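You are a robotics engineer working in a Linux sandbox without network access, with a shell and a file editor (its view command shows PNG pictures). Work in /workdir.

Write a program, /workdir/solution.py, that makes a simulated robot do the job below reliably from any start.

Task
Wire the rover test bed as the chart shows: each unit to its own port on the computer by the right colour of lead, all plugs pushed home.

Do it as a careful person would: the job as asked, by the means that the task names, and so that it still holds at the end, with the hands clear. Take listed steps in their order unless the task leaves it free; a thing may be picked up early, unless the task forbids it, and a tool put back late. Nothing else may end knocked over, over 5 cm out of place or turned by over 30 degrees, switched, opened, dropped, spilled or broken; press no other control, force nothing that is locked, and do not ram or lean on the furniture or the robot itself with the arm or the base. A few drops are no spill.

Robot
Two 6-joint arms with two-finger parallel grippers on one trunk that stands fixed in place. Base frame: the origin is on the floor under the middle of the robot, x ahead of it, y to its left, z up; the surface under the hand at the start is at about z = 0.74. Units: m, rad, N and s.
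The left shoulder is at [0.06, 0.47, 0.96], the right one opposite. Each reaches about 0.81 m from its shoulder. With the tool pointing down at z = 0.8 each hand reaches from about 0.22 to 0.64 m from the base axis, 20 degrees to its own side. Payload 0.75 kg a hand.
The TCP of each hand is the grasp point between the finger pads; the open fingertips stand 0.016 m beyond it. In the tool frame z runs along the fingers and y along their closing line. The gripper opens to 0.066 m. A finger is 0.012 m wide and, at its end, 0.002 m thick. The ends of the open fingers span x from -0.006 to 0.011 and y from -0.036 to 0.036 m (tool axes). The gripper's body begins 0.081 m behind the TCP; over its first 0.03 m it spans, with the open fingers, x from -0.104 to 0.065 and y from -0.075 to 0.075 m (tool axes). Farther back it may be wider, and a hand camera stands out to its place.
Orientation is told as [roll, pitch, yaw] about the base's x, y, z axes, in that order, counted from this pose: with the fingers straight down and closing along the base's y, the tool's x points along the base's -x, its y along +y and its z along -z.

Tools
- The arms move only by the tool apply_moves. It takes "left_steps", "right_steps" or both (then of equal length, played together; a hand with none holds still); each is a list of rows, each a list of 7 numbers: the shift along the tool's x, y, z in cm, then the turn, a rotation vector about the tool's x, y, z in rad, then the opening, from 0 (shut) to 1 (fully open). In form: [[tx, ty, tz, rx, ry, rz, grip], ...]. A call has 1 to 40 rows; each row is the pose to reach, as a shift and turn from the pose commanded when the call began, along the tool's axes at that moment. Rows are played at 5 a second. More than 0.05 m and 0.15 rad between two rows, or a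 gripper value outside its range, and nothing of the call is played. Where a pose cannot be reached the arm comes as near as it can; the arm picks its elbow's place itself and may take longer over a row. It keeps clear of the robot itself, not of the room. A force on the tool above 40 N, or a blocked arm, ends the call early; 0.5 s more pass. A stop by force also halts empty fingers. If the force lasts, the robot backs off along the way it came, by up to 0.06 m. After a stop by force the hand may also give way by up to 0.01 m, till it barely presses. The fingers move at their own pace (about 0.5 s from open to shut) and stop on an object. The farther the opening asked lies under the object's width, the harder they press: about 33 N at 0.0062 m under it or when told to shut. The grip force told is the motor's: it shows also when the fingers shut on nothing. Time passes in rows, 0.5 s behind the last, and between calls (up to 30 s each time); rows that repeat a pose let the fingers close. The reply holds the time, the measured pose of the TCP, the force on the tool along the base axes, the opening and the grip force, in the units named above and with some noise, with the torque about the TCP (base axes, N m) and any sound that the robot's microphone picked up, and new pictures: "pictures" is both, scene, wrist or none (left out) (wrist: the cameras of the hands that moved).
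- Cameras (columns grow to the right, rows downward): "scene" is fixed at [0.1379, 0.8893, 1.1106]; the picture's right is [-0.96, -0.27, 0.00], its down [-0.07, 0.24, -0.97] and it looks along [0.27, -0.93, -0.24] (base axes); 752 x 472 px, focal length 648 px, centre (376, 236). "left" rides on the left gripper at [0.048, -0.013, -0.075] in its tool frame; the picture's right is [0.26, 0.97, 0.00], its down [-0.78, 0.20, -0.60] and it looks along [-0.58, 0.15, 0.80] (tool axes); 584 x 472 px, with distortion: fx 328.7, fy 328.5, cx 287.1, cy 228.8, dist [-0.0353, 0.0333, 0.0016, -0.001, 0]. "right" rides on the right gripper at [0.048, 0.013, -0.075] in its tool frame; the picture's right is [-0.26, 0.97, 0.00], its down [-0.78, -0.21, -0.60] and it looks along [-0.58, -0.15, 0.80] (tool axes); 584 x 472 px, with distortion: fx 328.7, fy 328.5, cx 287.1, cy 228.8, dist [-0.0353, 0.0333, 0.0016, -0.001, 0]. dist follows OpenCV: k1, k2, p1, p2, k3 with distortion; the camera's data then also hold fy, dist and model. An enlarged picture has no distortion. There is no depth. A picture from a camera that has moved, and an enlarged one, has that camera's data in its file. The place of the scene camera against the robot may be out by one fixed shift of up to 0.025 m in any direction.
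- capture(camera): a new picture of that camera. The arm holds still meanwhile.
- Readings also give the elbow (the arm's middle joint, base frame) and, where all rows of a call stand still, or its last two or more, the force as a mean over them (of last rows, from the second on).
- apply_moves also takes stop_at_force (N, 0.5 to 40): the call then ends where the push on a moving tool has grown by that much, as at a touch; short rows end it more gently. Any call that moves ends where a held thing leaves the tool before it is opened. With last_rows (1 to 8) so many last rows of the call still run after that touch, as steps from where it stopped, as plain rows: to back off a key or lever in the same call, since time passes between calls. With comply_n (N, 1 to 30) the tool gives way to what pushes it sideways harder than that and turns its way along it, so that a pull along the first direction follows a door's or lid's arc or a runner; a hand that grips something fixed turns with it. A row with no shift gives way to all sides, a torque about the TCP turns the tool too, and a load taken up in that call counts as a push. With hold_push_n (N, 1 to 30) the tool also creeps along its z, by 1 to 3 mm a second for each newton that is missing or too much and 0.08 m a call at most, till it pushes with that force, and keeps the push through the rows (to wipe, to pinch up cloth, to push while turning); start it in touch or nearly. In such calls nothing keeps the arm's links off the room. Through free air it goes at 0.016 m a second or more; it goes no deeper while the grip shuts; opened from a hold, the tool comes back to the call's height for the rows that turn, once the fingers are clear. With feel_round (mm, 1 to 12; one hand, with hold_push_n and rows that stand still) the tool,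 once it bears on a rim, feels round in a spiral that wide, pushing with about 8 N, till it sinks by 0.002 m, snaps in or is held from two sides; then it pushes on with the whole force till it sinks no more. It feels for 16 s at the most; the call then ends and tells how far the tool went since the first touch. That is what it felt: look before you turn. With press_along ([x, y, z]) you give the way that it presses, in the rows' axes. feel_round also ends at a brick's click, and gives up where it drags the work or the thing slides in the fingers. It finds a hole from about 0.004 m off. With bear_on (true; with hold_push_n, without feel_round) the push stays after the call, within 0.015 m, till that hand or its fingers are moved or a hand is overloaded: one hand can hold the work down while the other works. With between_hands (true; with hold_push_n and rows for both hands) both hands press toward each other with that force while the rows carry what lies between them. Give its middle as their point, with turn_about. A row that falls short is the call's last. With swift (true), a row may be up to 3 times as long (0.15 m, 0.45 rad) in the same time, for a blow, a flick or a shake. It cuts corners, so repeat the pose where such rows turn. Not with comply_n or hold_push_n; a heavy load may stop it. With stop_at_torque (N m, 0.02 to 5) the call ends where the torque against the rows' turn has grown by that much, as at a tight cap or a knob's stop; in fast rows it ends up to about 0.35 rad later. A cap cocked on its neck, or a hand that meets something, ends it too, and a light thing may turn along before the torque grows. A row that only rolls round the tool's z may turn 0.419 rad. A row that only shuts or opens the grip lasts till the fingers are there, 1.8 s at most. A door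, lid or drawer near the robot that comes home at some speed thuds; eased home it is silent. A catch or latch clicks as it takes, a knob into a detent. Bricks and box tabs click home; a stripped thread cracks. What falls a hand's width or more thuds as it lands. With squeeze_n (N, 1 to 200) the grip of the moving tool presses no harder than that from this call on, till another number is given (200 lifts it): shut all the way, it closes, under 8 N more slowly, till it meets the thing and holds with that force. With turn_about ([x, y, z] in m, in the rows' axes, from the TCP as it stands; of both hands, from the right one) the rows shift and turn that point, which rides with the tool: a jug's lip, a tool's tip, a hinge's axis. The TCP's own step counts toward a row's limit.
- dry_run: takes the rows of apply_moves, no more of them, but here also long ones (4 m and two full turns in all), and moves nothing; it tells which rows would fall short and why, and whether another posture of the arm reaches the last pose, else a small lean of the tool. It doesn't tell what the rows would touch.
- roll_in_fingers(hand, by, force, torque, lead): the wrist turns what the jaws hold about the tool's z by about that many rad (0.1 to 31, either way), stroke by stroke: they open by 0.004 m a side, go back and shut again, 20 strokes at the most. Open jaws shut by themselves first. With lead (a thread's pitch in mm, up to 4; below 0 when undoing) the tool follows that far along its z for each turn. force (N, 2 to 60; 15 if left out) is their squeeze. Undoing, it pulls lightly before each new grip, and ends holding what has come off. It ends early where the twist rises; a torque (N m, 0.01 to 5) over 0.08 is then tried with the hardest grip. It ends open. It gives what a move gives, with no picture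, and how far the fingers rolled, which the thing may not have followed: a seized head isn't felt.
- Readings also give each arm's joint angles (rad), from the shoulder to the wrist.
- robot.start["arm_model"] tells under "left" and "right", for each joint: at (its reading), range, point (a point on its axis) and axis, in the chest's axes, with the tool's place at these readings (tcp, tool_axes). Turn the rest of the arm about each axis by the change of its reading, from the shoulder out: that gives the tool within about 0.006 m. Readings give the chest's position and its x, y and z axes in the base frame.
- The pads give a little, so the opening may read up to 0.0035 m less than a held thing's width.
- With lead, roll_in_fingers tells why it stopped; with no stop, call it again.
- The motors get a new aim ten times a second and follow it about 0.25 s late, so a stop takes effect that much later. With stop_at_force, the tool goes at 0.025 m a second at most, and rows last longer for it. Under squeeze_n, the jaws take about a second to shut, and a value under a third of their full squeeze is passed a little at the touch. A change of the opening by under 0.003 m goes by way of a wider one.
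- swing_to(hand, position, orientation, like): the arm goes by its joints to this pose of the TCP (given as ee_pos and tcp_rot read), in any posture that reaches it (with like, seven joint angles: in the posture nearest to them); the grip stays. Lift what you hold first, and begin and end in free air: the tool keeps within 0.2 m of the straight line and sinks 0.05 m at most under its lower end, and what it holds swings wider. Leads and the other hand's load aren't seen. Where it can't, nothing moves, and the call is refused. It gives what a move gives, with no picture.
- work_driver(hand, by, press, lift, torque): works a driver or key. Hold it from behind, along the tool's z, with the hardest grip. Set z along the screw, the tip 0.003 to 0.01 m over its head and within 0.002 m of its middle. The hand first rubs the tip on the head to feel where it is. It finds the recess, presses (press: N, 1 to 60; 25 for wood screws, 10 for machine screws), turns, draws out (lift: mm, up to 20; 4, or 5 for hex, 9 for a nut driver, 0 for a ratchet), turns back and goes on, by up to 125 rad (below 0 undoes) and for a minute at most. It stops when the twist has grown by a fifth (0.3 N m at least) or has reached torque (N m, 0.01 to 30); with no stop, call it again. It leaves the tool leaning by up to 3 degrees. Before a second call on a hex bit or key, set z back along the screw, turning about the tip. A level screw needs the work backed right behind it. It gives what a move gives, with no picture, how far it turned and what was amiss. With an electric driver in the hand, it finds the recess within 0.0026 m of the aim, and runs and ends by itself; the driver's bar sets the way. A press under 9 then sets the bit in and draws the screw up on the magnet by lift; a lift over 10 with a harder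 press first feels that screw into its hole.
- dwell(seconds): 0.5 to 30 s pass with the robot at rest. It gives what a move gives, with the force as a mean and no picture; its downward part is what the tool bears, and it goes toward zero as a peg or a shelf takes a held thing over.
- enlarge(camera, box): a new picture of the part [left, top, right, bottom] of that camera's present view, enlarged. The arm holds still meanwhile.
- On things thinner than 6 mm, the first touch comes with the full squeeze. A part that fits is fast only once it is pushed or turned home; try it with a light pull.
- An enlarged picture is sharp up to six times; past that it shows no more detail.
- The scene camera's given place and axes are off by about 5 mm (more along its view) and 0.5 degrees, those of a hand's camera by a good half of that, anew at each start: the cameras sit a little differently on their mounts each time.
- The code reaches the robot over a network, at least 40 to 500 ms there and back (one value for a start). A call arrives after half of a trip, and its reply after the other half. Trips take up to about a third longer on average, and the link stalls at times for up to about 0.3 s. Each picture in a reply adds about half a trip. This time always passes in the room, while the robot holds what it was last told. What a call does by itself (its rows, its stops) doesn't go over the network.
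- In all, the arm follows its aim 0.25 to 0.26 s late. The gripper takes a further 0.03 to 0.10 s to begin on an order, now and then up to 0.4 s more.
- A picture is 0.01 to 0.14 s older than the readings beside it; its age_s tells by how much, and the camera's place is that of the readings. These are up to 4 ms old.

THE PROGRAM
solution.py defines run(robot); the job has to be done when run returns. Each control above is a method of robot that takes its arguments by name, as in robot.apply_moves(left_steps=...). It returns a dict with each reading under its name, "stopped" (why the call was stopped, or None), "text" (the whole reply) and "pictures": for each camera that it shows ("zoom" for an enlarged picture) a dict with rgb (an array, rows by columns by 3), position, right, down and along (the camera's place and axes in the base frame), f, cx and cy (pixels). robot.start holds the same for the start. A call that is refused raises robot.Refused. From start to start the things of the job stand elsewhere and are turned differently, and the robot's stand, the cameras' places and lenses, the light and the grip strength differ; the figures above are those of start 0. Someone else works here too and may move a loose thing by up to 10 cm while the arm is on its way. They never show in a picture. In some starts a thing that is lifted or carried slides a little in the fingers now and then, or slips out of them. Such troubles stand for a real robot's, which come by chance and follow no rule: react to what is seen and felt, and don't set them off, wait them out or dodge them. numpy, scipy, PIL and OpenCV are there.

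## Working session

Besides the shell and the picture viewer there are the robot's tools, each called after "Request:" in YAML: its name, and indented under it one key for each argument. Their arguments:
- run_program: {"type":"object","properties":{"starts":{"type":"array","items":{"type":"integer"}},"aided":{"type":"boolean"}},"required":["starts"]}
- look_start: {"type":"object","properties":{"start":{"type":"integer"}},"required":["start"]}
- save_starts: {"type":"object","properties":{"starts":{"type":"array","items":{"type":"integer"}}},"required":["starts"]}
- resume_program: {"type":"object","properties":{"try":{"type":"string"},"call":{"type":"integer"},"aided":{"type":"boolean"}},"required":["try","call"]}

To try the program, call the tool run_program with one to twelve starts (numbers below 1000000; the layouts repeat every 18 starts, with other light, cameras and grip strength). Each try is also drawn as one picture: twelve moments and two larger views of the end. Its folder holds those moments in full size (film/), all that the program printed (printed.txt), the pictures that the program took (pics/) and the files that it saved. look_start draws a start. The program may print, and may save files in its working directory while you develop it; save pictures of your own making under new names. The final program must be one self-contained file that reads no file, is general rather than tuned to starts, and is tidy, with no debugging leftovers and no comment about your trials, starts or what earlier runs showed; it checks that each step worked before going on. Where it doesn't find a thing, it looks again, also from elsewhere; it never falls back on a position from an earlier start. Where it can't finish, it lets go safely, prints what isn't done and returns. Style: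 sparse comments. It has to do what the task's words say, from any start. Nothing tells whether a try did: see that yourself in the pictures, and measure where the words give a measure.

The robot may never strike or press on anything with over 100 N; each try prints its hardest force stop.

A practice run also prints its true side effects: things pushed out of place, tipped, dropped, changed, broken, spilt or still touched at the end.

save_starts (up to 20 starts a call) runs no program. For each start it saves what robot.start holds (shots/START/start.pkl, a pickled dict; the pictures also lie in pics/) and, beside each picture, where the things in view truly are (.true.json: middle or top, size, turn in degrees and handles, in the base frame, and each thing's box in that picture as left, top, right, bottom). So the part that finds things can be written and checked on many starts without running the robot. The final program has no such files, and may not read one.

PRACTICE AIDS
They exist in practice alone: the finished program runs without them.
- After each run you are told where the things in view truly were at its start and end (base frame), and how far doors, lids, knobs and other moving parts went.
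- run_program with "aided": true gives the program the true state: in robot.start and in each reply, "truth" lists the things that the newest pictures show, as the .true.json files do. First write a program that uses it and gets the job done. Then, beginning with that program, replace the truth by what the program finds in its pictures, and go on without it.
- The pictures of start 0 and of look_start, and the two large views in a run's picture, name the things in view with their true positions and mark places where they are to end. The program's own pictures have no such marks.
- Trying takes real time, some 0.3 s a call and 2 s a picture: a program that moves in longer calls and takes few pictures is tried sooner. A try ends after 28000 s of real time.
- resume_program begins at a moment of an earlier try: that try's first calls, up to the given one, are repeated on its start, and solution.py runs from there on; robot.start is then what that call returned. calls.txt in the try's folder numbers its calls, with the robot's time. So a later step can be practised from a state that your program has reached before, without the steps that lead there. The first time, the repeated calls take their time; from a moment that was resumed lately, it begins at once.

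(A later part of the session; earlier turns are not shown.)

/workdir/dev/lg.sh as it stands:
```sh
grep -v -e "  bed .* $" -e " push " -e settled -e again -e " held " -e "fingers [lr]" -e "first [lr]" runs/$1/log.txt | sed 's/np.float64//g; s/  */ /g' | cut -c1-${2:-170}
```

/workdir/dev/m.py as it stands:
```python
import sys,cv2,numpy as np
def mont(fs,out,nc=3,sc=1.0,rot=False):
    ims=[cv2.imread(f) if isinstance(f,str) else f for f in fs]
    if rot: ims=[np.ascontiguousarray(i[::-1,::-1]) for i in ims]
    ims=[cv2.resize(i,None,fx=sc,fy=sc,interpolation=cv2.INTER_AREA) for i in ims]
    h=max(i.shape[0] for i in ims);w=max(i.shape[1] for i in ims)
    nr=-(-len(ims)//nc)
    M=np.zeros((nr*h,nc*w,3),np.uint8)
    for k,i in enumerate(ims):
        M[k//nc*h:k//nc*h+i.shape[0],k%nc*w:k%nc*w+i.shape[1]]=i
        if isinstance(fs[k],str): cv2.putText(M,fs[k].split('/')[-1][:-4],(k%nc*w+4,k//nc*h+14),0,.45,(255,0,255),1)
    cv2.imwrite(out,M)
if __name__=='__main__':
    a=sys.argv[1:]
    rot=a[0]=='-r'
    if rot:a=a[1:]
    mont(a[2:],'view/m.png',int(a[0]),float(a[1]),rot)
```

```bash
cd /workdir; cat dev/c_lead.py dev/c_bed.py dev/c_hand.py dev/c_dbg.py; ls runs/020_start62 runs/020_start62/film
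```

```text
LEAD_LENGTH, TOW_LENGTH, CARRY_Z = 355.0, 265.0, 66.0


def seat(socket, x=0.0):
    return pose((x, socket.y, SOCKET_Z))


def mate(socket):
    return next(other for other in CHART[socket.colour] if other != socket)


def side_of(colour):
    return np.sign(sum(socket.y for socket in CHART[colour]))


def is_wide(colour):
    left, right = CHART[colour]
    return left.y - right.y > 0.5 * LEAD_LENGTH


def squared(plug, twist=0.0):
    """The plug's pose once level fingers, turned against it by twist, have shut on it."""
    left = unit(np.cross(EZ, plug[:3, 0]))
    return turned(pose(plug[:3, 3], np.c_[plug[:3, 0], left, np.cross(plug[:3, 0], left)]), twist * EZ)


def gripping(plug, lean, place=(-15, 0, 1)):
    return plug @ hand_pose(place, 0, lean)


def opening_for(twist):
    return PICK_OPENING + 26 * abs(twist)


def backed_off(tool, distance=55):
    return tool @ pose(-distance * EZ)


def lifted(plug):
    return pose((CARRY_Z - plug[2, 3]) * EZ) @ plug @ pose(-15 * EX)


def beneath(plug, socket):
    """Whether a plug in the socket would bar the hand from a loose one."""
    x, y, _ = apply(plug, MIDDLE)
    return x > -72 and abs(y - socket.y) < 45


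def depth_in_loop(plug, colour):
    """How far a loose plug lies inside the loop that a lead makes once it is wired."""
    left, right = (apply(seat(socket), REAR)[:2] for socket in CHART[colour])
    reach, t = np.sqrt((LEAD_LENGTH ** 2 - (left - right)[1] ** 2) / 5), np.linspace(0, 1, 30)[:, None]
    loop = left + (3 - 2 * t) * t * t * (right - left) - 4 * t * (1 - t) * (reach, 0)
    loop = np.vstack([left + (200, 0), loop, right + (200, 0)]).astype(np.float32)
    return cv2.pointPolygonTest(loop, apply(plug, MIDDLE)[:2].tolist(), True)


def trapped(plug, colour, wired):
    """Whether the plug would have to be lifted through a wired lead's loop and carried to the other side."""
    return any(side_of(other) != side_of(colour) and depth_in_loop(plug, other) > -12 for other in wired)


def cover_cost(plug, colour, wired):
    """A cost for a loose plug that lies under wired leads or inside their loops."""
    depths = {other: depth_in_loop(plug, other) for other in wired if other != colour}
    return sum((depth > -12) + np.clip(3 - abs(depth) / 14, 0, 2) + 10 * trapped(plug, colour, [other])
               for other, depth in depths.items())


def encircled(plug, cable):
    """Whether a plug lies inside the bend of another lead."""
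    hull = cv2.convexHull(cable[:, :2].astype(np.float32)) if len(cable) > 2 else None
    return hull is not None and cv2.pointPolygonTest(hull, apply(plug, MIDDLE)[:2].tolist(), True) > 10


def towed(plug, point, length):
    """Where a plug comes to lie when its cable, held that far behind it, is carried to a point."""
    way = (point - apply(plug, REAR)) * (1, 1, 0)
    drag = max(0, np.linalg.norm(way) - length)
    turn = 0.8 * wrap(np.arctan2(-way[1], -way[0]) - heading(plug)) * (1 - np.exp(-drag / 30))
    return pose(apply(plug, REAR) + drag * unit(way), (heading(plug) + turn) * EZ) @ pose(-REAR)


def resting_yaw(middle, other, socket):
    """The way that its springy cable turns the plug for a socket when it is laid at that place."""
    x, y, _ = middle - apply(other, MIDDLE)
    splay = np.interp(np.hypot(x, y), (0, 130, 245, 300, 380), (-25, 0, 21, 40, 90))
    return wrap(np.arctan2(y, x) + (splay - 90) * DEG * (1 if socket == CHART[socket.colour][0] else -1))


def along_cable(points, plug):
    """Follows the cable from a plug; gives a pose on it for every 10 mm."""
    tree, place, yaw, poses = KDTree(points[:, :2]), apply(plug, REAR)[:2], heading(plug), []
    turns = np.arange(-30, 31, 5) * DEG
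    while len(poses) < 22:
        ways = -np.c_[np.cos(yaw + turns), np.sin(yaw + turns)]
        gaps = tree.query(place + ways[:, None] * np.arange(6, 31, 6)[:, None], 4)[0]
        misses = gaps.mean(2).clip(None, 10).mean(1) + np.abs(turns) / 2
        if misses.min() > 9.5:
            break
        place, yaw = place + 10 * ways[misses.argmin()], yaw + turns[misses.argmin()]
        poses.append(lying((*place, 4), yaw))
    return poses


# Bed frame: origin on the table under the middle of the computer's face, x into the face, y to the left, z up.
Unit = namedtuple("Unit", "y half depth top dark")
Socket = namedtuple("Socket", "colour unit label y shape")
UNITS = {"battery": Unit(295, 44, 90, 74, True), "camera": Unit(180, 44, 90, 74, False),
         "computer": Unit(0, 100, 110, 76, True), "motor": Unit(-180, 44, 90, 74, False),
         "radio": Unit(-295, 44, 90, 74, False)}
SOCKETS = [Socket("red", "battery", "BATTERY", 295, "round"), Socket("red", "computer", "POWER", 23, "round"),
           Socket("blue", "camera", "CAMERA", 180, "square"), Socket("blue", "computer", "CAMERA", 69, "square"),
           Socket("yellow", "computer", "DRIVE", -69, "round"), Socket("yellow", "motor", "MOTOR", -180, "round"),
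           Socket("green", "computer", "RADIO", -23, "flat"), Socket("green", "radio", "RADIO", -295, "flat")]
CHART = {left.colour: (left, right) for left, right in zip(SOCKETS[::2], SOCKETS[1::2])}
TABLE, SOCKET_Z = 740.0, 40.0
PLATE = (0, -364, 0), (125, 364, 10)
CASES = [((0, box.y - box.half, 0), (box.depth, box.y + box.half, box.top)) for box in UNITS.values()]
FITTINGS = [((28, -62, 70), (112, 62, 88)),  # heat sink
            ((47, 172, 70), (63, 188, 130)), ((28, 143, 126), (80, 217, 166)),  # camera mast and head
            ((30, -205, 70), (80, -155, 138)),  # motor
            ((63, -324, 70), (77, -310, 195))]  # aerial
SURROUNDINGS = [((175, -260, 0), (400, 260, 280)), ((-900, -900, -50), (900, 900, 0))]  # chart and table


def rectangle(middle, half_y, half_z, corner, bright, kind, spacing):
    rows = []
    for across, along, a, b in ((EY, EZ, half_y, half_z - corner), (EZ, EY, half_z, half_y - corner)):
        for side in (1, -1):
            edge = middle + across * side * a
            rows.append(segment(edge - along * b, edge + along * b, across * side * bright, kind, spacing))
    return np.vstack(rows)


def socket_outline(socket, spacing):
    middle = np.array([0, socket.y, SOCKET_Z])
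    bezel = rectangle(middle, 13.85, 10.85, 1.8, -1, STEP if UNITS[socket.unit].dark else LINE, spacing)
    if socket.shape != "round":
        half = (6.5, 4.5) if socket.shape == "square" else (6.6, 2.8)
        return np.vstack([bezel, rectangle(middle - 0.3 * EX, *half, 0.5, 1, STEP, spacing)])
    angle = np.linspace(0, 2 * np.pi, int(24 / spacing), endpoint=False)
    out = np.c_[0 * angle, np.cos(angle), np.sin(angle)]
    return np.vstack([bezel, np.c_[middle - 0.3 * EX + 3.2 * out, np.cross(out, EX), out, 0 * angle + STEP]])


def bed_outline(eye, spacing):
    rows = [socket_outline(socket, spacing) for socket in SOCKETS]
    for box in UNITS.values():
        low, high = (0, box.y - box.half, 8), (box.depth, box.y + box.half, box.top)
        rim = box_outline(eye, low, high, 3.2, 3 * spacing, STEP if box.dark else EITHER)
        foot = segment((0, low[1] + 4, 9.2), (0, high[1] - 4, 9.2), -EZ, STEP, 3 * spacing)
        rows += [rim[rim[:, 2] > 13], foot]
    outline = np.vstack(rows)
    boxes = FITTINGS + [(np.add(low, 2), np.subtract(high, 2)) for low, high in CASES]
    hidden = np.any([through_box(outline[:, :3], eye, *box) for box in boxes], 0)
    return outline[~hidden]


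def guess_bed(view, camera):
    """Rough poses of the bed in the base frame, from its pattern of dark, light and yellow units."""
    dark = np.clip((0.72 - view.tone.max(2)) / 0.25, 0, 1)
    yellow = np.clip(1.5 * view.tint("yellow"), 0, 1)
    looks = np.dstack([2 * dark - 1, 0.3 - 1.3 * np.maximum(dark, yellow), 3 * yellow - 1]) * view.free[..., None]
    looks = cv2.GaussianBlur(looks, (0, 0), 3)
    looks[[0, -1]] = looks[:, [0, -1]] = 0
    spots = [(-20, y, 0, 1) for y in range(-360, 361, 30)]
    for name, box in UNITS.items():
        kind = 0 if box.dark else 2 if name == "radio" else 1
        for y in np.linspace(box.y - box.half + 8, box.y + box.half - 8, box.half // 11):
            spots += [(0, y, 18, kind), (0, y, 68, kind), (35, y, box.top, kind), (box.depth - 8, y, box.top, kind)]
    spots = np.array(spots, float)
    places = np.mgrid[400:700:10, -300:301:10, :1].reshape(3, -1).T + TABLE * EZ
    found = []
    for yaw in np.arange(-30, 31, 3) * DEG:
        points = apply(pose(turn=yaw * EZ), spots[:, :3]) + places[:, None]
        values = sample(looks, view.project(apply(inverse(camera), points)))
        score = values[:, np.arange(len(spots)), spots[:, 3].astype(int)].sum(1)
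        found.append((score.max(), pose(places[score.argmax()], yaw * EZ)))
    return [bed for _, bed in sorted(found, key=lambda item: -item[0])[:3]]


def socket_share(fit, socket):
    own = np.abs(fit.outline[:, :3] - (0, socket.y, SOCKET_Z)).max(1) < 15
    return fit.matched[own].sum() / max(30, own.sum())


# Tool frame: the corners of a finger, with y counted from its inner face.
TIP_REAR, TIP_FRONT, TIP_OUTER = np.array([(8, -0.13, 15.5), (-1.67, -0.25, 15.18), (8, 1.68, 15.5)])
FRONT_SLOPE, REAR_SLOPE = np.array([(-0.359, 0.101, -1), (0.203, 0.437, -1)])
FINGER = np.array([TIP_REAR, TIP_FRONT, TIP_OUTER, TIP_FRONT + 66 * FRONT_SLOPE, TIP_OUTER + 42 * REAR_SLOPE,
                   (16.5, 4, -26.5)])
KNUCKLE = np.array([(x, y, z) for x, z in ((18, -24), (25, -36), (25, -56), (-22, -56)) for y in (7, 45)], float)
HOUSING = np.vstack([np.mgrid[-104:65:12j, -75:75:11j, -111:-81:2j].reshape(3, -1).T,
                     np.mgrid[-104:45:7j, -50:50:5j, -200:-140:3j].reshape(3, -1).T,
                     np.mgrid[40:62:2j, -35:35:6j, -70:-69].reshape(3, -1).T])
PINCH = np.array([3.2, 0, 14.0])
FULL_OPENING, PICK_OPENING = 66.0, 29.0
DOWN = np.diag([-1.0, 1, -1])


def on_finger(points, side, width):
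    return np.asarray(points) * (1, side, 1) + side * width / 2 * EY


def hand_points(width):
    finger = np.vstack([np.linspace(FINGER[:3], FINGER[[5, 3, 4]], 8).reshape(-1, 3), KNUCKLE])
    return np.vstack([on_finger(finger, 1, width), on_finger(finger, -1, width), HOUSING])


def hand_pose(pinch, yaw, lean):
    """The tool's pose with the fingertips at a point, turned by yaw and pointing forward by lean."""
    return pose(pinch, yaw * EZ) @ pose(turn=-lean * EY) @ pose(turn=DOWN) @ pose(-PINCH)


def finger_outline(width):
    edges = ((TIP_REAR, TIP_FRONT, (0, -1, 0.3)), (TIP_FRONT, TIP_FRONT + 40 * FRONT_SLOPE, (-0.3, -1, 0)),
             (TIP_OUTER, TIP_OUTER + 25 * REAR_SLOPE, EX))
    rows = []
    for side, (a, b, bright) in itertools.product((1, -1), edges):
        ends = on_finger([a + 0.08 * (b - a), b + 0.08 * (a - b)], side, width)
        rows.append(segment(*ends, on_finger(bright, side, 0), STEP, np.linalg.norm(b - a) / 24))
    return np.vstack(rows)


def cover(view, mask, points, margin):
    """Clears the mask on the hull of the points (camera frame) and about margin mm around it."""
    if points[:, 2].min() > 5:
        hull = cv2.convexHull(np.clip(view.project(points), -9999, 9999).astype(np.int32))
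        cv2.fillConvexPoly(mask, hull, 0)
        cv2.polylines(mask, [hull], True, 0, max(1, int(2 * margin * view.f / points[:, 2].max())))


import pickle, os
np.set_printoptions(precision=1, suppress=True, linewidth=200)
COUNT = [0]
U = np.array([1, 1, 1, DEG, DEG, DEG])
LOG = []
def brief(p):
    return f'({p[0,3]:.0f},{p[1,3]:.0f},{heading(p)/DEG:.0f})'
def fmt(a):
    return f"{a:.2f}" if isinstance(a, (float, np.floating)) else str(a)
def trace(*a, view=None, fits=(), data=None):
    tag = ""
    if view is not None:
        COUNT[0] += 1
        tag = f"#{COUNT[0]}"
        os.makedirs("dbg", exist_ok=True)
        im = (255 * (view.rgb[..., ::-1].clip(0) / 255) ** .7).astype("u1").copy()
        im[view.free < .5] //= 2
        for f in fits:
            for x, m in zip(np.clip(view.project(apply(f.pose, f.outline[:, :3])), -999, 9999), f.matched):
                cv2.circle(im, tuple((x * 8).astype(int).tolist()), 8, (255, 255, 0) if m else (255, 0, 255), -1, 16, 3)
        cv2.imwrite(f"dbg/{COUNT[0]:03d}.jpg", im[::-1, ::-1], [1, 88])
        if data is not None:
            pickle.dump(dict(data, poses=[f.pose for f in fits], raw=view.raw, free=np.packbits(view.free > .5)), open(f"dbg/{COUNT[0]:03d}.pkl", "wb"))
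    print(tag, *[fmt(x) for x in a], file=open('log.txt', 'a'))
_init = View.__init__
def _new(self, picture):
    _init(self, picture)
    self.raw = dict(picture, rgb=cv2.imencode(".png", np.ascontiguousarray(picture["rgb"]))[1])
View.__init__ = _new


runs/020_start62:
calls.txt
dbg
film
film.png
log.pkl
log.txt
pics
printed.txt
solution.py

runs/020_start62/film:
00_0s.png
01_22s.png
02_48s.png
03_73s.png
04_94s.png
05_118s.png
06_160s.png
07_203s.png
08_254s.png
09_314s.png
10_391s.png
11_471s.png
```

```bash
cd /workdir; grep -n "survey\|^#9[0-9]\|^#10[0-9]" runs/020_start62/log.txt | cut -c1-200 | tail -30; python3 dev/m.py 2 1.3 runs/020_start62/dbg/098.jpg runs/020_start62/dbg/099.jpg runs/020_start62/dbg/080.jpg runs/020_start62/dbg/081.jpg
```

```text
12: survey 33.60 r(-182,246,15) r(-145,124,19) b(-76,-42,20) b(-33,-162,20) y(-175,-67,-14) y(-142,57,-17) g(-85,-113,-26) g(-136,-228,-20) []
60: survey 120.90 r(-183,248,15) r(-146,126,19) b(-28,-212,0) b(-77,-42,22) y(-142,66,61) g(-131,-317,-75) g(-22,-182,140) []
84: survey 177.40 r(-182,248,15) r(-145,126,18) b(-29,-210,-0) b(-77,-40,21) g(-23,-182,141) g(-127,-315,-73) []
106: survey 221.40 r(-142,113,-43) b(-30,-211,0) b(-79,-43,22) g(-24,-183,141) g(-128,-316,-72) []
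127: survey 275.10 b(-31,-212,0) b(-80,-43,22) g(-25,-183,141) g(-133,-317,-78) []
151: survey 332.90 b(-111,-9,-42) g(-21,-182,142) g(-127,-317,-71) []
173: survey 376.40 g(-20,-179,142) g(-125,-313,-70) []
191:#90   bed right 4 52 0.79 [10.5  6.4  5.2] [ 0.9 -1.4  1.3] 
192:#91   held 94 0.86 [-15.2   0.2   2.6] [ 0.  -0.5 -0.3] 1.14
193:#92   bed right 1 56 0.84 [1.6 0.2 2.1] [-0.5 -0.2  0.5] 
200:#93   held 94 0.86 [-15.    0.2   2.7] [-0.2  0.5  0.3] 1.14
201:#94   bed right 2 49 0.84 [3.6 2.2 2.3] [ 0.2 -0.6  0.7] 
202:#95   held 94 0.86 [-15.2   0.3   2.7] [-0.1  0.5  0.3] 1.14
203:#96   bed right 1 62 0.90 [1.9 1.5 0.9] [ 0.1 -0.3  0.5] 
211:#97   bed left 4 266 0.77 [-0.8  0.2  0.7] [-0.   0.   0.1] 
212:#98   bed right 4 315 0.72 [-0.9  4.8 -6.2] [0.2 1.1 0.3] 
213: survey 454.90 g(-24,-189,120) []
214:#99   bed right 1 91 0.88 [ 2.   1.5 -2.8] [-0.  -0.2  0.2] 
215:#100   inspect RADIO right 47 0.96 [-0.4  0.1  0.  -1.1  3.8 -1.4] -295
218:#101   bed left 4 267 0.79 [-0.4  0.1  0.4] [-0.  0.  0.] 
219:#102   bed right 1 255 0.84 [ 0.   0.3 -0.2] [ 0.1  0.  -0.1] 
220: survey 454.90 g(-24,-187,117) []
221:#103   bed right 1 95 0.92 [0.1 0.4 0.1] [-0.1 -0.1  0. ] 
222:#104   inspect RADIO right 48 0.96 [-0.4  0.1  0.  -1.   3.9 -1.4] -295
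225:#105   bed left 4 265 0.78 [-0.3  0.1  0.2] [-0. -0.  0.] 
226:#106   bed right 1 249 0.84 [-0.1  0.   0. ] [ 0.1  0.  -0.1] 
227: survey 454.90 g(-24,-188,117) []
228:#107   bed right 1 92 0.92 [-0.   0.3 -0.1] [-0.1 -0.1  0. ] 
229:#108   inspect RADIO right 49 0.96 [-0.3  0.1  0.  -1.1  4.  -1.4] -295
232:#109   bed left 1 241 1.00 [ 0.1 -0.  -0.3] [-0. -0.  0.] 
```

View /workdir/view/m.png

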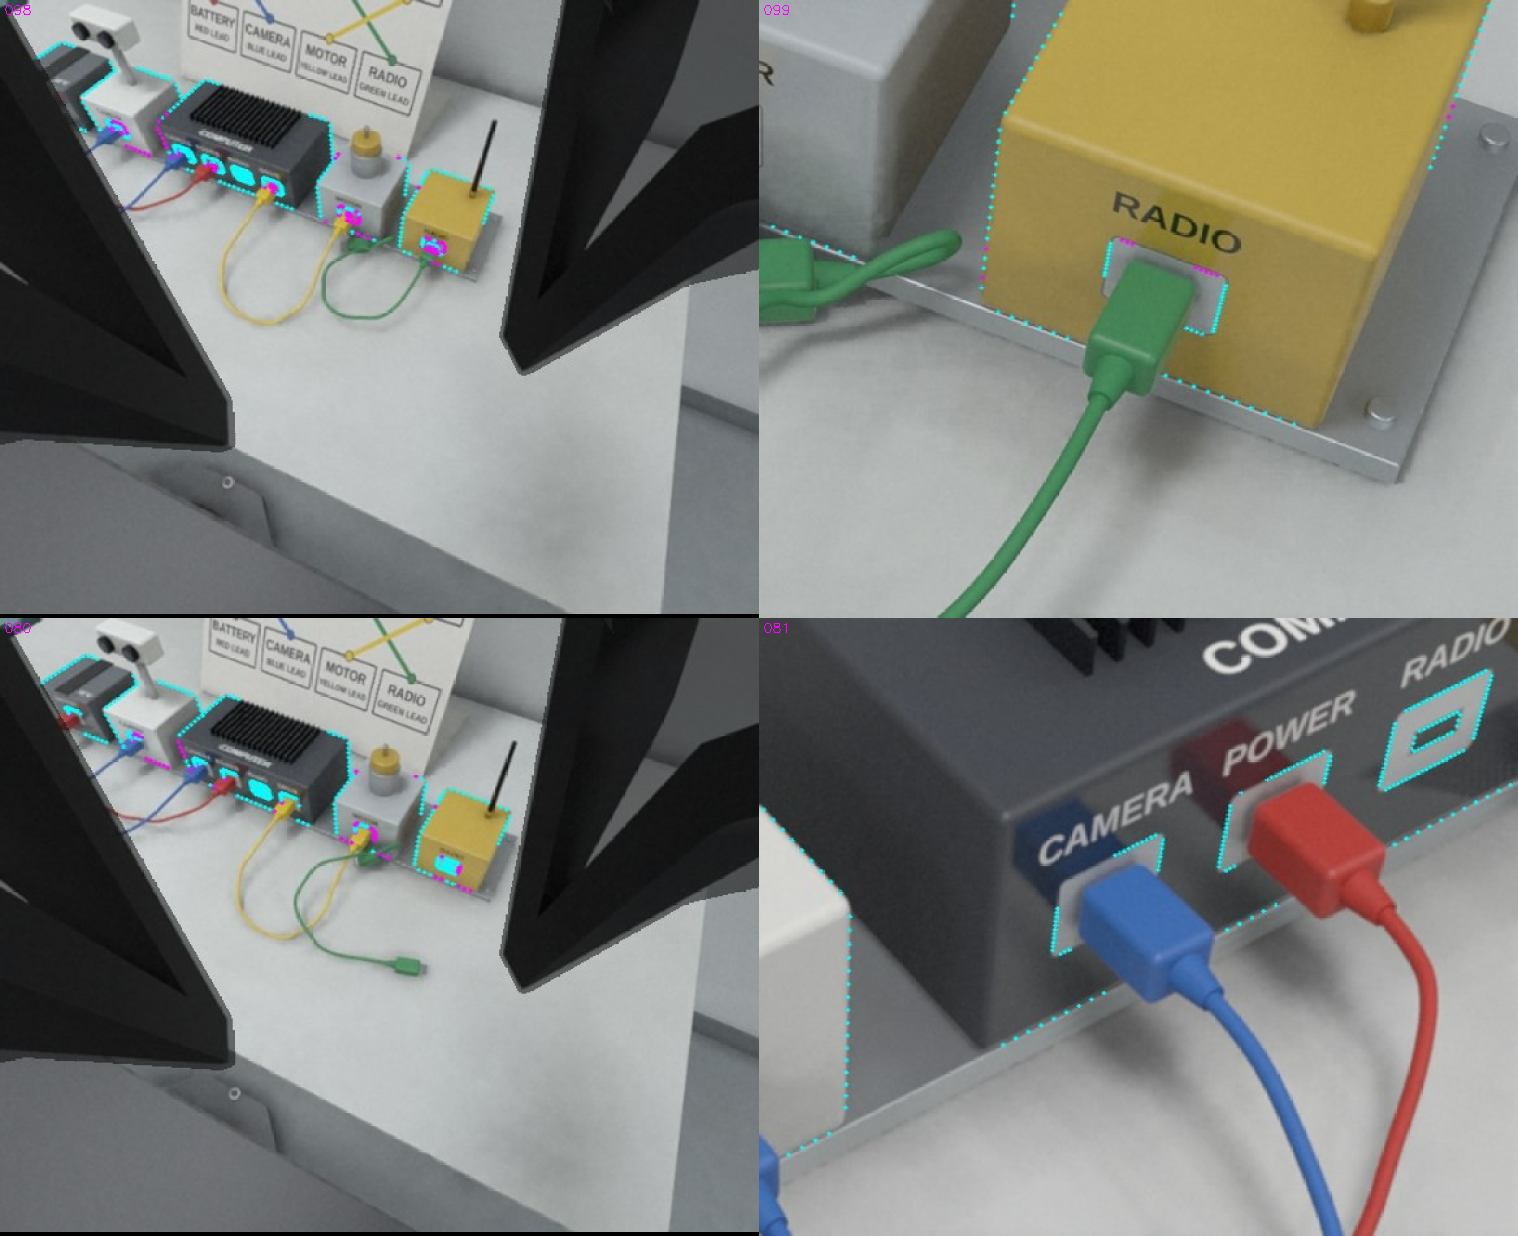

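```bash
cd /workdir; cat dev/c_plug.py dev/c_loc.py; cat dev/base.py; ls runs/020_start62/dbg | grep pkl | tail -30 | tr '\n' ' '
```

```text
# Plug frame: origin in the middle of the body's front, x along the metal tip, z up.
BODY = (-28, -8.5, -7), (0, 8.5, 7)
BOOT = (-40, -3.5, -3.5), (-28, 3.5, 3.5)
TAIL = (-52, -1.8, -3), (-40, 1.8, 1.5)
MIDDLE, REAR = -14 * EX, -40 * EX
TIPS = {"red": (8, 2.8, 2.8), "yellow": (8, 2.8, 2.8), "blue": (11, 6, 4), "green": (7, 6, 2.3)}
PLUG_SCORE = 0.58


def plug_outline(eye, spacing):
    rim = box_outline(eye, *BODY, 2.0, spacing)
    rows = [rim[~through_box(rim[:, :3], eye, (-48, -4.6, -4.6), (-28.6, 4.6, 4.6))]]
    radius = 4.62 + 0.151 * (eye[0] + 28)
    for way in (1, -1):
        angle = np.arctan2(eye[2], eye[1]) + way * np.arccos(np.clip(radius / np.hypot(eye[1], eye[2]), -1, 1))
        out = np.array([0, np.cos(angle), np.sin(angle)])
        side = segment(4.62 * out - 28 * EX, 3.11 * out - 38 * EX, out, STEP, spacing)
        rows.append(side[~through_box(2 * side[:, :3] - eye, eye, *BODY)])
    return np.vstack(rows)


def turned(plug, turn):
    return plug @ pose(MIDDLE, turn) @ pose(-MIDDLE)


def lying(middle, yaw):
    return pose(middle, yaw * EZ) @ pose(-MIDDLE)


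def apart(plug, other):
    return np.linalg.norm(apply(plug, MIDDLE) - apply(other, MIDDLE))


def fit_plug(view, image, free, expected, stiffness, span=0.0, turns=((0, 0, 0),)):
    scale, start = view.f / expected[2, 3], expected
    if span:
        starts = [pose(d * unit(expected[:3, 3])) @ turned(expected, turn) for d in (-4, 0, 4) for turn in turns]
        start = best_shift(view, image, free, plug_outline(inverse(expected)[:3, 3], 1.5), starts, span,
                           max(1.5, span * scale / 14))
    spacing = float(np.clip(4 / scale, 0.6, 1.5))
    return Fit(view, image, free, lambda eye: plug_outline(eye, spacing), start, expected, stiffness,
               (4 + 1.5 * scale, 3 + scale, 3 + scale / 2, 3, 3), 0.12)


def hide_plug(view, free, T, colour, margin):
    length, half_y, half_z = TIPS[colour]
    for box in (BODY, ((0, -half_y, -half_z), (length, half_y, half_z)), ((-50, -4.5, -6), (-28, 4.5, 4.5))):
        cover(view, free, apply(T, corners(*box)), margin)


def overlap(view, mask, T):
    """How well the mask fills a plug's picture and leaves its rim clear, from 0 to 1."""
    hulls = [view.project(apply(T, corners(*box))) for box in ((np.add(BODY[0], 0.5), np.add(BODY[1], -0.5)), BOOT, TAIL)]
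    middle = apply(T, MIDDLE)
    scale = view.f / max(30, middle[2])
    low, high = (np.clip(view.project(middle) + d * scale, 0, view.size).astype(int) for d in (-40, 40))
    window = np.s_[low[1]:high[1], low[0]:high[0]]
    outside = np.ones(mask[window].shape, np.uint8)
    if not outside.size:
        return 0.0
    for hull in hulls:
        cv2.fillConvexPoly(outside, cv2.convexHull(((hull - low) * 8).astype(np.int32)), 0, shift=3)
    distance = cv2.distanceTransform(outside, cv2.DIST_L2, 3)[view.free[window] > 0.5] / scale
    filled = mask[window][view.free[window] > 0.5]
    return filled[distance == 0].sum() / (1 + (distance == 0).sum() + 0.6 * filled[(0 < distance) & (distance < 6)].sum())


def lumps(whole, view, camera, colour):
    """The patches of the table that a lead's colour covers as widely as a plug does."""
    def disc(size):
        return cv2.getStructuringElement(cv2.MORPH_ELLIPSE, (size, size))

    table = np.stack(np.mgrid[-400:120:1.5, -640:640:1.5, 7:8], -1)[:, :, 0]
    pixels = view.project(apply(inverse(camera), table)).astype(np.float32).clip(-99, 9999)
    own, hidden = ((cv2.remap(image, pixels, None, cv2.INTER_LINEAR) > 0.4).astype(np.uint8)
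                   for image in (whole.tint(colour) * whole.free, whole.free - view.free))
    covered = own | hidden & cv2.morphologyEx(own, cv2.MORPH_CLOSE, disc(9))
    covered &= (table[..., 0] < -2) | (np.abs(table[..., 1]) > 364)
    thick = cv2.distanceTransform(covered, cv2.DIST_L2, 5) * 1.5 > 6.5
    count, labels = cv2.connectedComponents(cv2.dilate(thick.astype(np.uint8), disc(5)))
    patches = [table[labels == label] for label in range(1, count)]
    return [patch for patch in patches if len(patch) < 1300
            and not any(through_box(patch.mean(0), camera[:3, 3], *box) for box in CASES + FITTINGS)]


def find_plugs(whole, camera, colour, least=PLUG_SCORE):
    """The plugs of a colour that lie on the table, in the bed frame, each with a score."""
    view, image, tint = whole.only(colour), whole.cutout(colour), whole.tint(colour)
    mask, cable = (tint > 0.4).astype(np.float32), np.where(view.free, tint > 0.3, np.float32(0.4))
    tails = np.array([apply(pose(REAR - 3 * EZ, yaw * DEG * EZ), np.outer(range(-36, -9, 3), EX)) for yaw in range(-24, 25, 4)])

    def rating(fit):
        trailing = sample(cable, view.project(apply(fit.pose, tails))).mean(1).max()
        return 0.62 * overlap(view, mask, fit.pose) + 0.26 * fit.share + 0.12 * trailing + 0.015 * (camera @ fit.pose)[0, 0]

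    def fit_on(patch):
        guesses = [inverse(camera) @ lying(patch.mean(0), yaw * DEG) @ pose(d * EX)
                   for yaw in range(0, 360, 15) for d in (-6, 1, 8)]
        scores, fits = np.array([overlap(view, mask, T) for T in guesses]), []
        for _ in range(4):
            best = int(scores.argmax())
            fits.append(fit_plug(view, image, view.free, guesses[best], weights(8, 8, 1, 0.05, 0.05, 0.2)))
            scores[(best // 3 * 3 + np.arange(-3, 6)) % len(scores)] = -1
        return max(fits, key=rating)

    found = []
    for patch in lumps(whole, view, camera, colour):
        for _ in range(2):  # two plugs may touch
            fit, spread = fit_on(patch), patch - patch.mean(0)
            if rating(fit) < 0.82:
                half = spread @ np.linalg.eigh(spread.T @ spread)[1][:, -1] > 0
                fit = max(fit, fit_on(patch[half]), fit_on(patch[~half]), key=rating)
            shown = whole.shows(apply(fit.pose, corners((-34, -8, -6), (0, 8, 6)))).mean()
            if rating(fit) > least and shown > 0.7:
                found.append((rating(fit) * shown, camera @ fit.pose))
            hide_plug(view, mask, fit.pose, colour, 3)
            patch = patch[sample(mask, view.project(apply(inverse(camera), patch))) > 0.5]
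            if len(patch) < 60:
                break
    return found


def distinct(found):
    """Keeps the best of the scored plugs that stand for the same one."""
    kept = []
    for score, plug in sorted(found, key=lambda item: -item[0]):
        middles = np.reshape([apply(inverse(other) @ plug, MIDDLE) for _, other in kept], (-1, 3))
        if (box_distance(middles, *BODY) > 5).all():
            kept.append((score, plug))
    return kept


def refit_plug(whole, camera, plug, colour):
    """The pose of a plug that lies about there, perhaps tilted; None where the picture does not show it."""
    view, image, stiffness = whole.only(colour), whole.cutout(colour), weights(10, 10, 4, 0.15, 0.15, 0.2)
    fits = []
    for span, rolls, turns in ((5, (0,), (0,)), (14, (0, -30, 30, -60, 60, 90), (-18, 0, 18))):
        tilts = [np.array([0, pitch, yaw]) * DEG for pitch in turns for yaw in turns]
        fits += [fit_plug(view, image, view.free, inverse(camera) @ turned(plug, roll * DEG * EX), stiffness, span, tilts)
                 for roll in rolls]
        fit = max(fits, key=lambda fit: fit.share - 0.05 * abs((camera @ fit.pose)[2, 1]) - (fit.count < 30))
        if fit.share > 0.88:
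            break
    trace("  near", [round(f.share, 2) for f in fits], fit.count, offset(inverse(plug) @ camera @ fit.pose) / U, offset(camera @ fit.pose) / U, view=view, fits=[fit], data=dict(colour=colour, camera=camera, plug=plug))
    return camera @ fit.pose if fit.share > 0.6 and fit.count >= 30 else None


def fit_held(view, expected, colour):
    """Fits a plug that the fingers hold, allowing for it to have slid or tilted; None where that fails."""
    image, mask, everywhere = view.cutout(colour), view.tint(colour) > 0.4, np.ones_like(view.grey)
    rated = []
    for span, pitch in ((3, 0), (8, 0), (14, 0), (8, 9), (8, -9), (8, 18), (8, -18), (8, 27), (8, -27)):
        fit = fit_plug(view, image, everywhere, expected, weights(3, 0.5, 3, 0.01, 0.15, 0.01), span, [pitch * DEG * EY])
        rated.append((overlap(view, mask, fit.pose) + 0.25 * fit.share, fit))
        if rated[-1][0] > 1.02:
            break
    rating, fit = max(rated, key=lambda item: item[0])
    fit.rating = rating #D
    return fit if rating > 0.9 and fit.share > 0.45 else None


def colour_share(plug, colour, sights):
    """How much of a plug's place has that colour in the best of some pictures; 1 where none shows it."""
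    body = apply(plug, np.mgrid[-24:-3:4, -4:5:4, :1].reshape(3, -1).T)
    return max(((sample(view.tint(colour), view.project(points)) > 0.3).mean() for view, camera in sights
                for points in [apply(inverse(camera), body)] if view.shows(points).all()), default=1)


def cable_points(view, camera, colour):
    """Where a lead covers the table, in the bed frame."""
    pixels = np.argwhere(view.tint(colour) * view.free > 0.4)[:, ::-1]
    rays = view.rays(pixels) @ camera[:3, :3].T
    rays = rays[rays[:, 2] < -0.2]
    points = camera[:3, 3] + rays * (4 - camera[2, 3]) / rays[:, 2:]
    return np.unique((points[(points[:, 0] < -5) & (np.abs(points[:, 1]) < 600)] / 4).round(), axis=0) * 4


def calibrate_camera(arm):
    """Finds how the camera sits on the hand from the outline of the open fingers."""
    view = arm.look()
    everywhere, outline, told = np.ones_like(view.grey), finger_outline(arm.width), inverse(arm.mount)
    start = best_shift(view, view.grey, everywhere, outline, [pose(d * EZ) @ told for d in (-6, -3, 0, 3, 6)], 8, 2)
    fit = Fit(view, view.grey, everywhere, lambda eye: outline, start, told,
              weights(3, 3, 3, 0.006, 0.006, 0.006), (6, 4, 3, 3), 0.08)
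    trace("fingers", arm.side, fit.share, offset(fit.pose @ arm.mount) / U, view=view, fits=[fit])
    if fit.share < 0.9:
        return False
    arm.mount = inverse(fit.pose)
    return True


def first_sight(arm):
    view, camera, best = arm.look(), arm.bed @ arm.camera, None
    for bed in guess_bed(view, camera):
        T = inverse(camera) @ bed
        starts = [pose(depth * EZ, roll * DEG * EZ) @ T for depth in (-12, 0, 12) for roll in (-3, -1.5, 0, 1.5, 3)]
        T = best_shift(view, view.grey, view.free, bed_outline(inverse(T)[:3, 3], 2.5), starts, 18, 2.5)
        fit = Fit(view, view.grey, view.free, lambda eye: bed_outline(eye, 2), T, T,
                  weights(30, 30, 30, 0.06, 0.06, 0.06), (8, 6, 5, 4, 3, 3), 0.04)
        best = fit if best is None or fit.count > best.count else best
        if best.share > 0.9 and best.count > 200:
            break
    sockets = sum(socket_share(best, socket) > 0.75 for socket in SOCKETS)
    trace("first", arm.side, best.count, best.share, sockets, offset(camera @ best.pose) / U, view=view, fits=[best])
    if best.share < 0.7 or sockets < 2:
        return False
    found = camera @ best.pose
    arm.bed = pose((found[0, 3], found[1, 3], TABLE), heading(found) * EZ)
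    arm.learn_bed(best)
    return True


def sight_bed(arm, view, plugs):
    """Fits the bed to a picture, leaving out the plugs, and corrects the arm's pose by it."""
    expected, stiffness = arm.expect_bed()
    eye, free = arm.camera[:3, 3], view.free.copy()
    for colour, plug in plugs:
        hide_plug(view, free, expected @ plug, colour, 0.8)
    points = apply(expected, bed_outline(eye, 2)[:, :3])
    points = points[view.inside(view.project(points)) & (sample(free, view.project(points)) > 0.5)]
    if len(points) < 12:
        trace("no bed", view=view)
        return None
    scale = view.f / np.median(points[:, 2])
    spacing, fits = float(np.clip(4 / scale, 0.6, 2.5)), []
    for span in (0, 4, 8, 12 + 8 / scale):
        start = expected
        if span:
            starts = [pose(d * span * EZ, r * DEG * EZ) @ expected for d in (-0.5, 0, 0.5) for r in (-1.5, 0, 1.5)]
            start = best_shift(view, view.grey, free, bed_outline(eye, spacing), starts, span,
                               max(1.5, span * scale / 12))
        fits.append(Fit(view, view.grey, free, lambda eye: bed_outline(eye, spacing), start, expected,
                        stiffness / 2, (5 + scale, 4 + scale / 2, 4, 3, 3), 0.035))
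        if fits[-1].share > 0.8:
            break
    fit = max(fits, key=lambda fit: fit.count * (1.1 if fit is fits[0] else 1))
    before = arm.tool #D
    good = fit.count >= 35 and fit.share > 0.55
    if good:
        arm.learn_bed(fit)
    trace("  bed", arm.side, len(fits), fit.count, fit.share, (arm.tool - before)[:3, 3], rotvec(arm.tool @ inverse(before)) / DEG, "" if good else "POOR", view=view, fits=[fit])
    return fit if good else None


import json,pickle,glob,sys,time,os
from m import mont
import numpy as np,cv2
np.set_printoptions(precision=2,suppress=True,linewidth=220)
def load(run,n,cam='*'):
    f=[x for x in glob.glob(f'runs/{run:03d}_*/pics/{n:03d}_{cam}.png') if cam=='scene' or 'scene' not in x][0];c=json.load(open(f[:-4]+'.json'));c['rgb']=cv2.imread(f)[...,::-1];c['file']=f;return c
def bright(v): return (255*(v.rgb[...,::-1].clip(0)/255)**.6).astype('u1').copy()
def dots(im,u,col=(0,0,255),r=7):
    for x in np.clip(u,-999,9999):cv2.circle(im,tuple((x*8).astype(int).tolist()),r,col,-1,16,3)
def dbg(f):
    sys.path.insert(0,'.')
    import solution as S
    d=pickle.load(open(f,'rb'));raw=dict(d['raw'],rgb=cv2.imdecode(d['raw']['rgb'],1))
    v=S.View(raw);v.free=np.unpackbits(d['free'])[:v.grey.size].reshape(v.grey.shape).astype('f4')
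    return d,v
051.pkl 053.pkl 054.pkl 056.pkl 061.pkl 063.pkl 065.pkl 067.pkl 072.pkl 074.pkl 075.pkl 077.pkl 082.pkl 084.pkl 085.pkl 087.pkl 089.pkl 091.pkl 093.pkl 095.pkl 100.pkl 104.pkl 108.pkl 110.pkl 112.pkl 114.pkl 116.pkl 118.pkl 120.pkl 122.pkl 
```

```bash
cd /workdir; sh dev/lg.sh 020_start35 160 | grep -v "^ NOSNAP" | tail -70; cat dev/pu.py
```

```text
 grip [ 0. -1.2 -0.9] 16.10 [-2. -3.6 2.1]
 TROUBLE the green plug did not go into RADIO
 survey 1074.90 g(-63,-12,36) []
#231 inspect RADIO right 55 1.00 [-1. 0. -0.2 -0.2 1.8 -0.9] -295
 order {'green': 12.0} g-12>-23:5.0
 plan green -23 right 0.00 lean 33 twist 0 (-63,-12,36) None 
 hover [-1.2 -4.3 0.2 0.4 -1.9 -6.1]
 plan green -23 right 0.01 lean 30 twist 0 (-61,-16,30) None 
#233 near [1.0] 106 [ 1.2 0.2 -1.5 0.6 7.1 0.2] [-60.4 -15.6 6.1 -2.2 8. 29.8]
 grip [-0.5 -0.8 0.1] 15.80 [-6.4 -7.1 2.8]
 TROUBLE the green plug did not go into RADIO
 survey 1196.30 g(-61,-10,40) []
#261 inspect RADIO right 54 1.00 [-1.1 0.1 0. 0.2 1.4 -0.8] -295
 order {'green': 12.0} g-10>-23:7.0
 plan green -23 right 0.00 lean 33 twist 0 (-61,-10,40) None 
 hover [ -1.4 -4.6 0.2 -0. 1.9 -11. ]
 plan green -23 right 0.01 lean 30 twist 0 (-59,-15,29) None 
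#263 near [1.0] 107 [ 0.1 0.3 -1.5 0.7 7.3 0.4] [-58.7 -14.5 6. -3.2 9.5 29.6]
 grip [ 1.8 -0.2 0.4] 16.10 [-1. -2.1 0.3]
 TROUBLE the green plug has slid in the fingers
 survey 1236.00 g(-80,-22,37) []
#269 inspect RADIO right 54 1.00 [-1. 0.1 0. 0.2 1.2 -0.9] -295
 order {'green': 12.0} g-22>-23:9.0
 plan green -23 right 1.72 lean 30 twist 20 (-80,-22,37) None 
 hover [-1.7 -0.7 -1.1 1.1 5.1 -9.8]
#271 near [1.0] 109 [-0.1 0.4 -0.5 -0.4 1.5 0.8] [-80.9 -23.3 5.9 -1.6 5.4 27.7]
 grip [ 0.7 0.3 -0.5] 16.10 [5.7 5.1 0.5]
 TROUBLE the green plug did not go into RADIO
 survey 1376.80 g(-58,-16,34) []
#299 inspect RADIO right 55 1.00 [-1. 0. -0.3 0.1 2.1 -1.1] -295
 order {'green': 12.0} g-16>-23:11.0
 plan green -23 right 0.01 lean 30 twist 0 (-58,-16,34) None 
 hover [-2. -1.2 -0.1 0.4 -1.4 -6. ]
#301 near [1.0] 105 [ 0.9 -0. -1.2 0.5 6.6 0.1] [-58.6 -17.4 6. -1.9 8.3 27.7]
 grip [-0.6 -1. -0.1] 15.80 [-5.7 -6.3 1.7]
 survey 1432.40 []
#313 inspect POWER left 78 1.00 [-0.6 0.1 0. 0.3 1.4 -2.1] 23
#315 inspect RADIO left 78 0.99 [-0.4 -0. 0. 1.4 1.4 -0.2] -23
#317 inspect CAMERA left 73 0.96 [-0.5 -0.2 -0.2 -2.8 1.2 -1.6] 69
#319 inspect DRIVE right 80 1.00 [-1.2 -0. 0. 0.2 0.1 1.4] -69
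#321 inspect CAMERA left 75 0.97 [-1.4 0.2 0. -1.3 1.1 -1.4] 180
#324 near [1.0] 111 [ 2. 0.4 -0.8 0.2 -2.6 -0.4] [ 0.6 180.4 39.2 0.2 -2.6 -0.4]
 grip [-1.3 -1.4 0.1] 16.10 [-7.9 5.1 4.2]
 survey 1462.70 []
#328 inspect POWER left 78 1.00 [-0.4 -0.3 -0.2 0.4 1.6 -2.3] 23
#330 inspect RADIO left 78 0.99 [-0.3 -0. -0.2 2.1 1.6 -0.1] -23
#332 inspect CAMERA left 73 0.96 [-0.5 -0.1 -0.1 -2.5 1. -1.3] 69
#334 inspect DRIVE right 79 1.00 [-1.2 0.2 -0. 0.4 0.3 1.9] -69
#336 inspect MOTOR right 76 1.00 [-1.2 -0.2 0. 0.1 0.4 1.7] -180
#338 inspect CAMERA left 75 0.97 [-0.9 -0. -0.1 -0.8 2.3 -1. ] 180
#340 inspect BATTERY left 74 0.96 [-2.1 -0. 0.1 -2.1 3.7 -1. ] 295
#343 near [1.0] 111 [ 1.9 0.5 -1. -0.5 0.1 -0.6] [ -0.2 295.5 39. -0.5 0.1 -0.6]
 grip [-1.4 0.1 -0.9] 16.10 [-5.6 2.7 2.3]
 survey 1494.70 []
#347 inspect POWER left 77 1.00 [-0.5 -0.1 -0.1 0.8 1.5 -2.2] 23
#349 inspect RADIO left 74 0.95 [-0.4 0. 0. 2.7 1.2 -0. ] -23
#351 inspect CAMERA left 73 0.99 [-0.5 -0.2 -0.2 -2. 1.4 -1.6] 69
#353 inspect DRIVE right 79 1.00 [-1.2 -0. 0. 0.5 0.3 1.5] -69
#356 near [1.0] 114 [ 1.4 -0.2 -1. -1.1 -2.2 -0. ] [ 0.2 -69.2 39. -1.1 -2.2 -0. ]
 grip [ 0.5 -0.6 0.9] 16.10 [-6.8 -5.8 3.1]
 survey 1524.20 []
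#359 bed left 4 117 0.54 [0. 0. 0.] [0. 0. 0.] POOR
#362 inspect POWER left 78 1.00 [-0.5 -0. -0.1 -0.2 0.3 -1.6] 23
#364 inspect RADIO left 76 0.99 [-0.4 0.1 -0.1 -1.3 0.7 0.4] -23
#366 inspect CAMERA left 80 1.00 [-0.6 0.1 0. -1.4 -0.3 -0.6] 69
#368 inspect DRIVE right 80 1.00 [-0.8 0.1 -0. 0.3 0. 1.9] -69
#370 inspect MOTOR right 76 1.00 [-1.2 -0.2 0. 0.4 0.4 1.8] -180
#372 inspect CAMERA left 84 0.97 [-1.1 -0.2 0. 1.7 -0.7 0.5] 180
#374 inspect RADIO right 53 1.00 [-1.1 0.1 0. 0.5 1.6 -1. ] -295
#377 inspect BATTERY left 79 1.00 [-0.5 0. -0.2 -0.1 1.5 0.5] 295
import sys,re,glob
for f in sorted(glob.glob(f'runs/{sys.argv[1]}*/log.txt')):
    print(f);cur='';out=''
    for l in open(f):
        w=l.split()
        if not w: continue
        v=[[float(x) for x in m.split()] for m in re.findall(r'\[([-\d. e+]+)\]',l)]
        if w[0]=='plan': cur=f'{w[1][0]}{w[3]}{w[4][0]}{w[6][:2]}'
        if w[0]=='settled': out=f'{cur:9} set({v[1][1]},{v[1][2]})'
        if w[0]=='again': out+=f' ag({v[0][0]},{v[0][1]},{v[0][2]})'
        if w[0]=='push': out+=f' {float(w[1]):g}:{v[0][0]},{v[0][1]},{v[0][2]}'+(f' SNAP {v[1]}' if 'snap' in l else '');pushing=1
        elif out and ':' in out: print(out);out=''
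        if w[0]=='STOP':print(l[:200])
```

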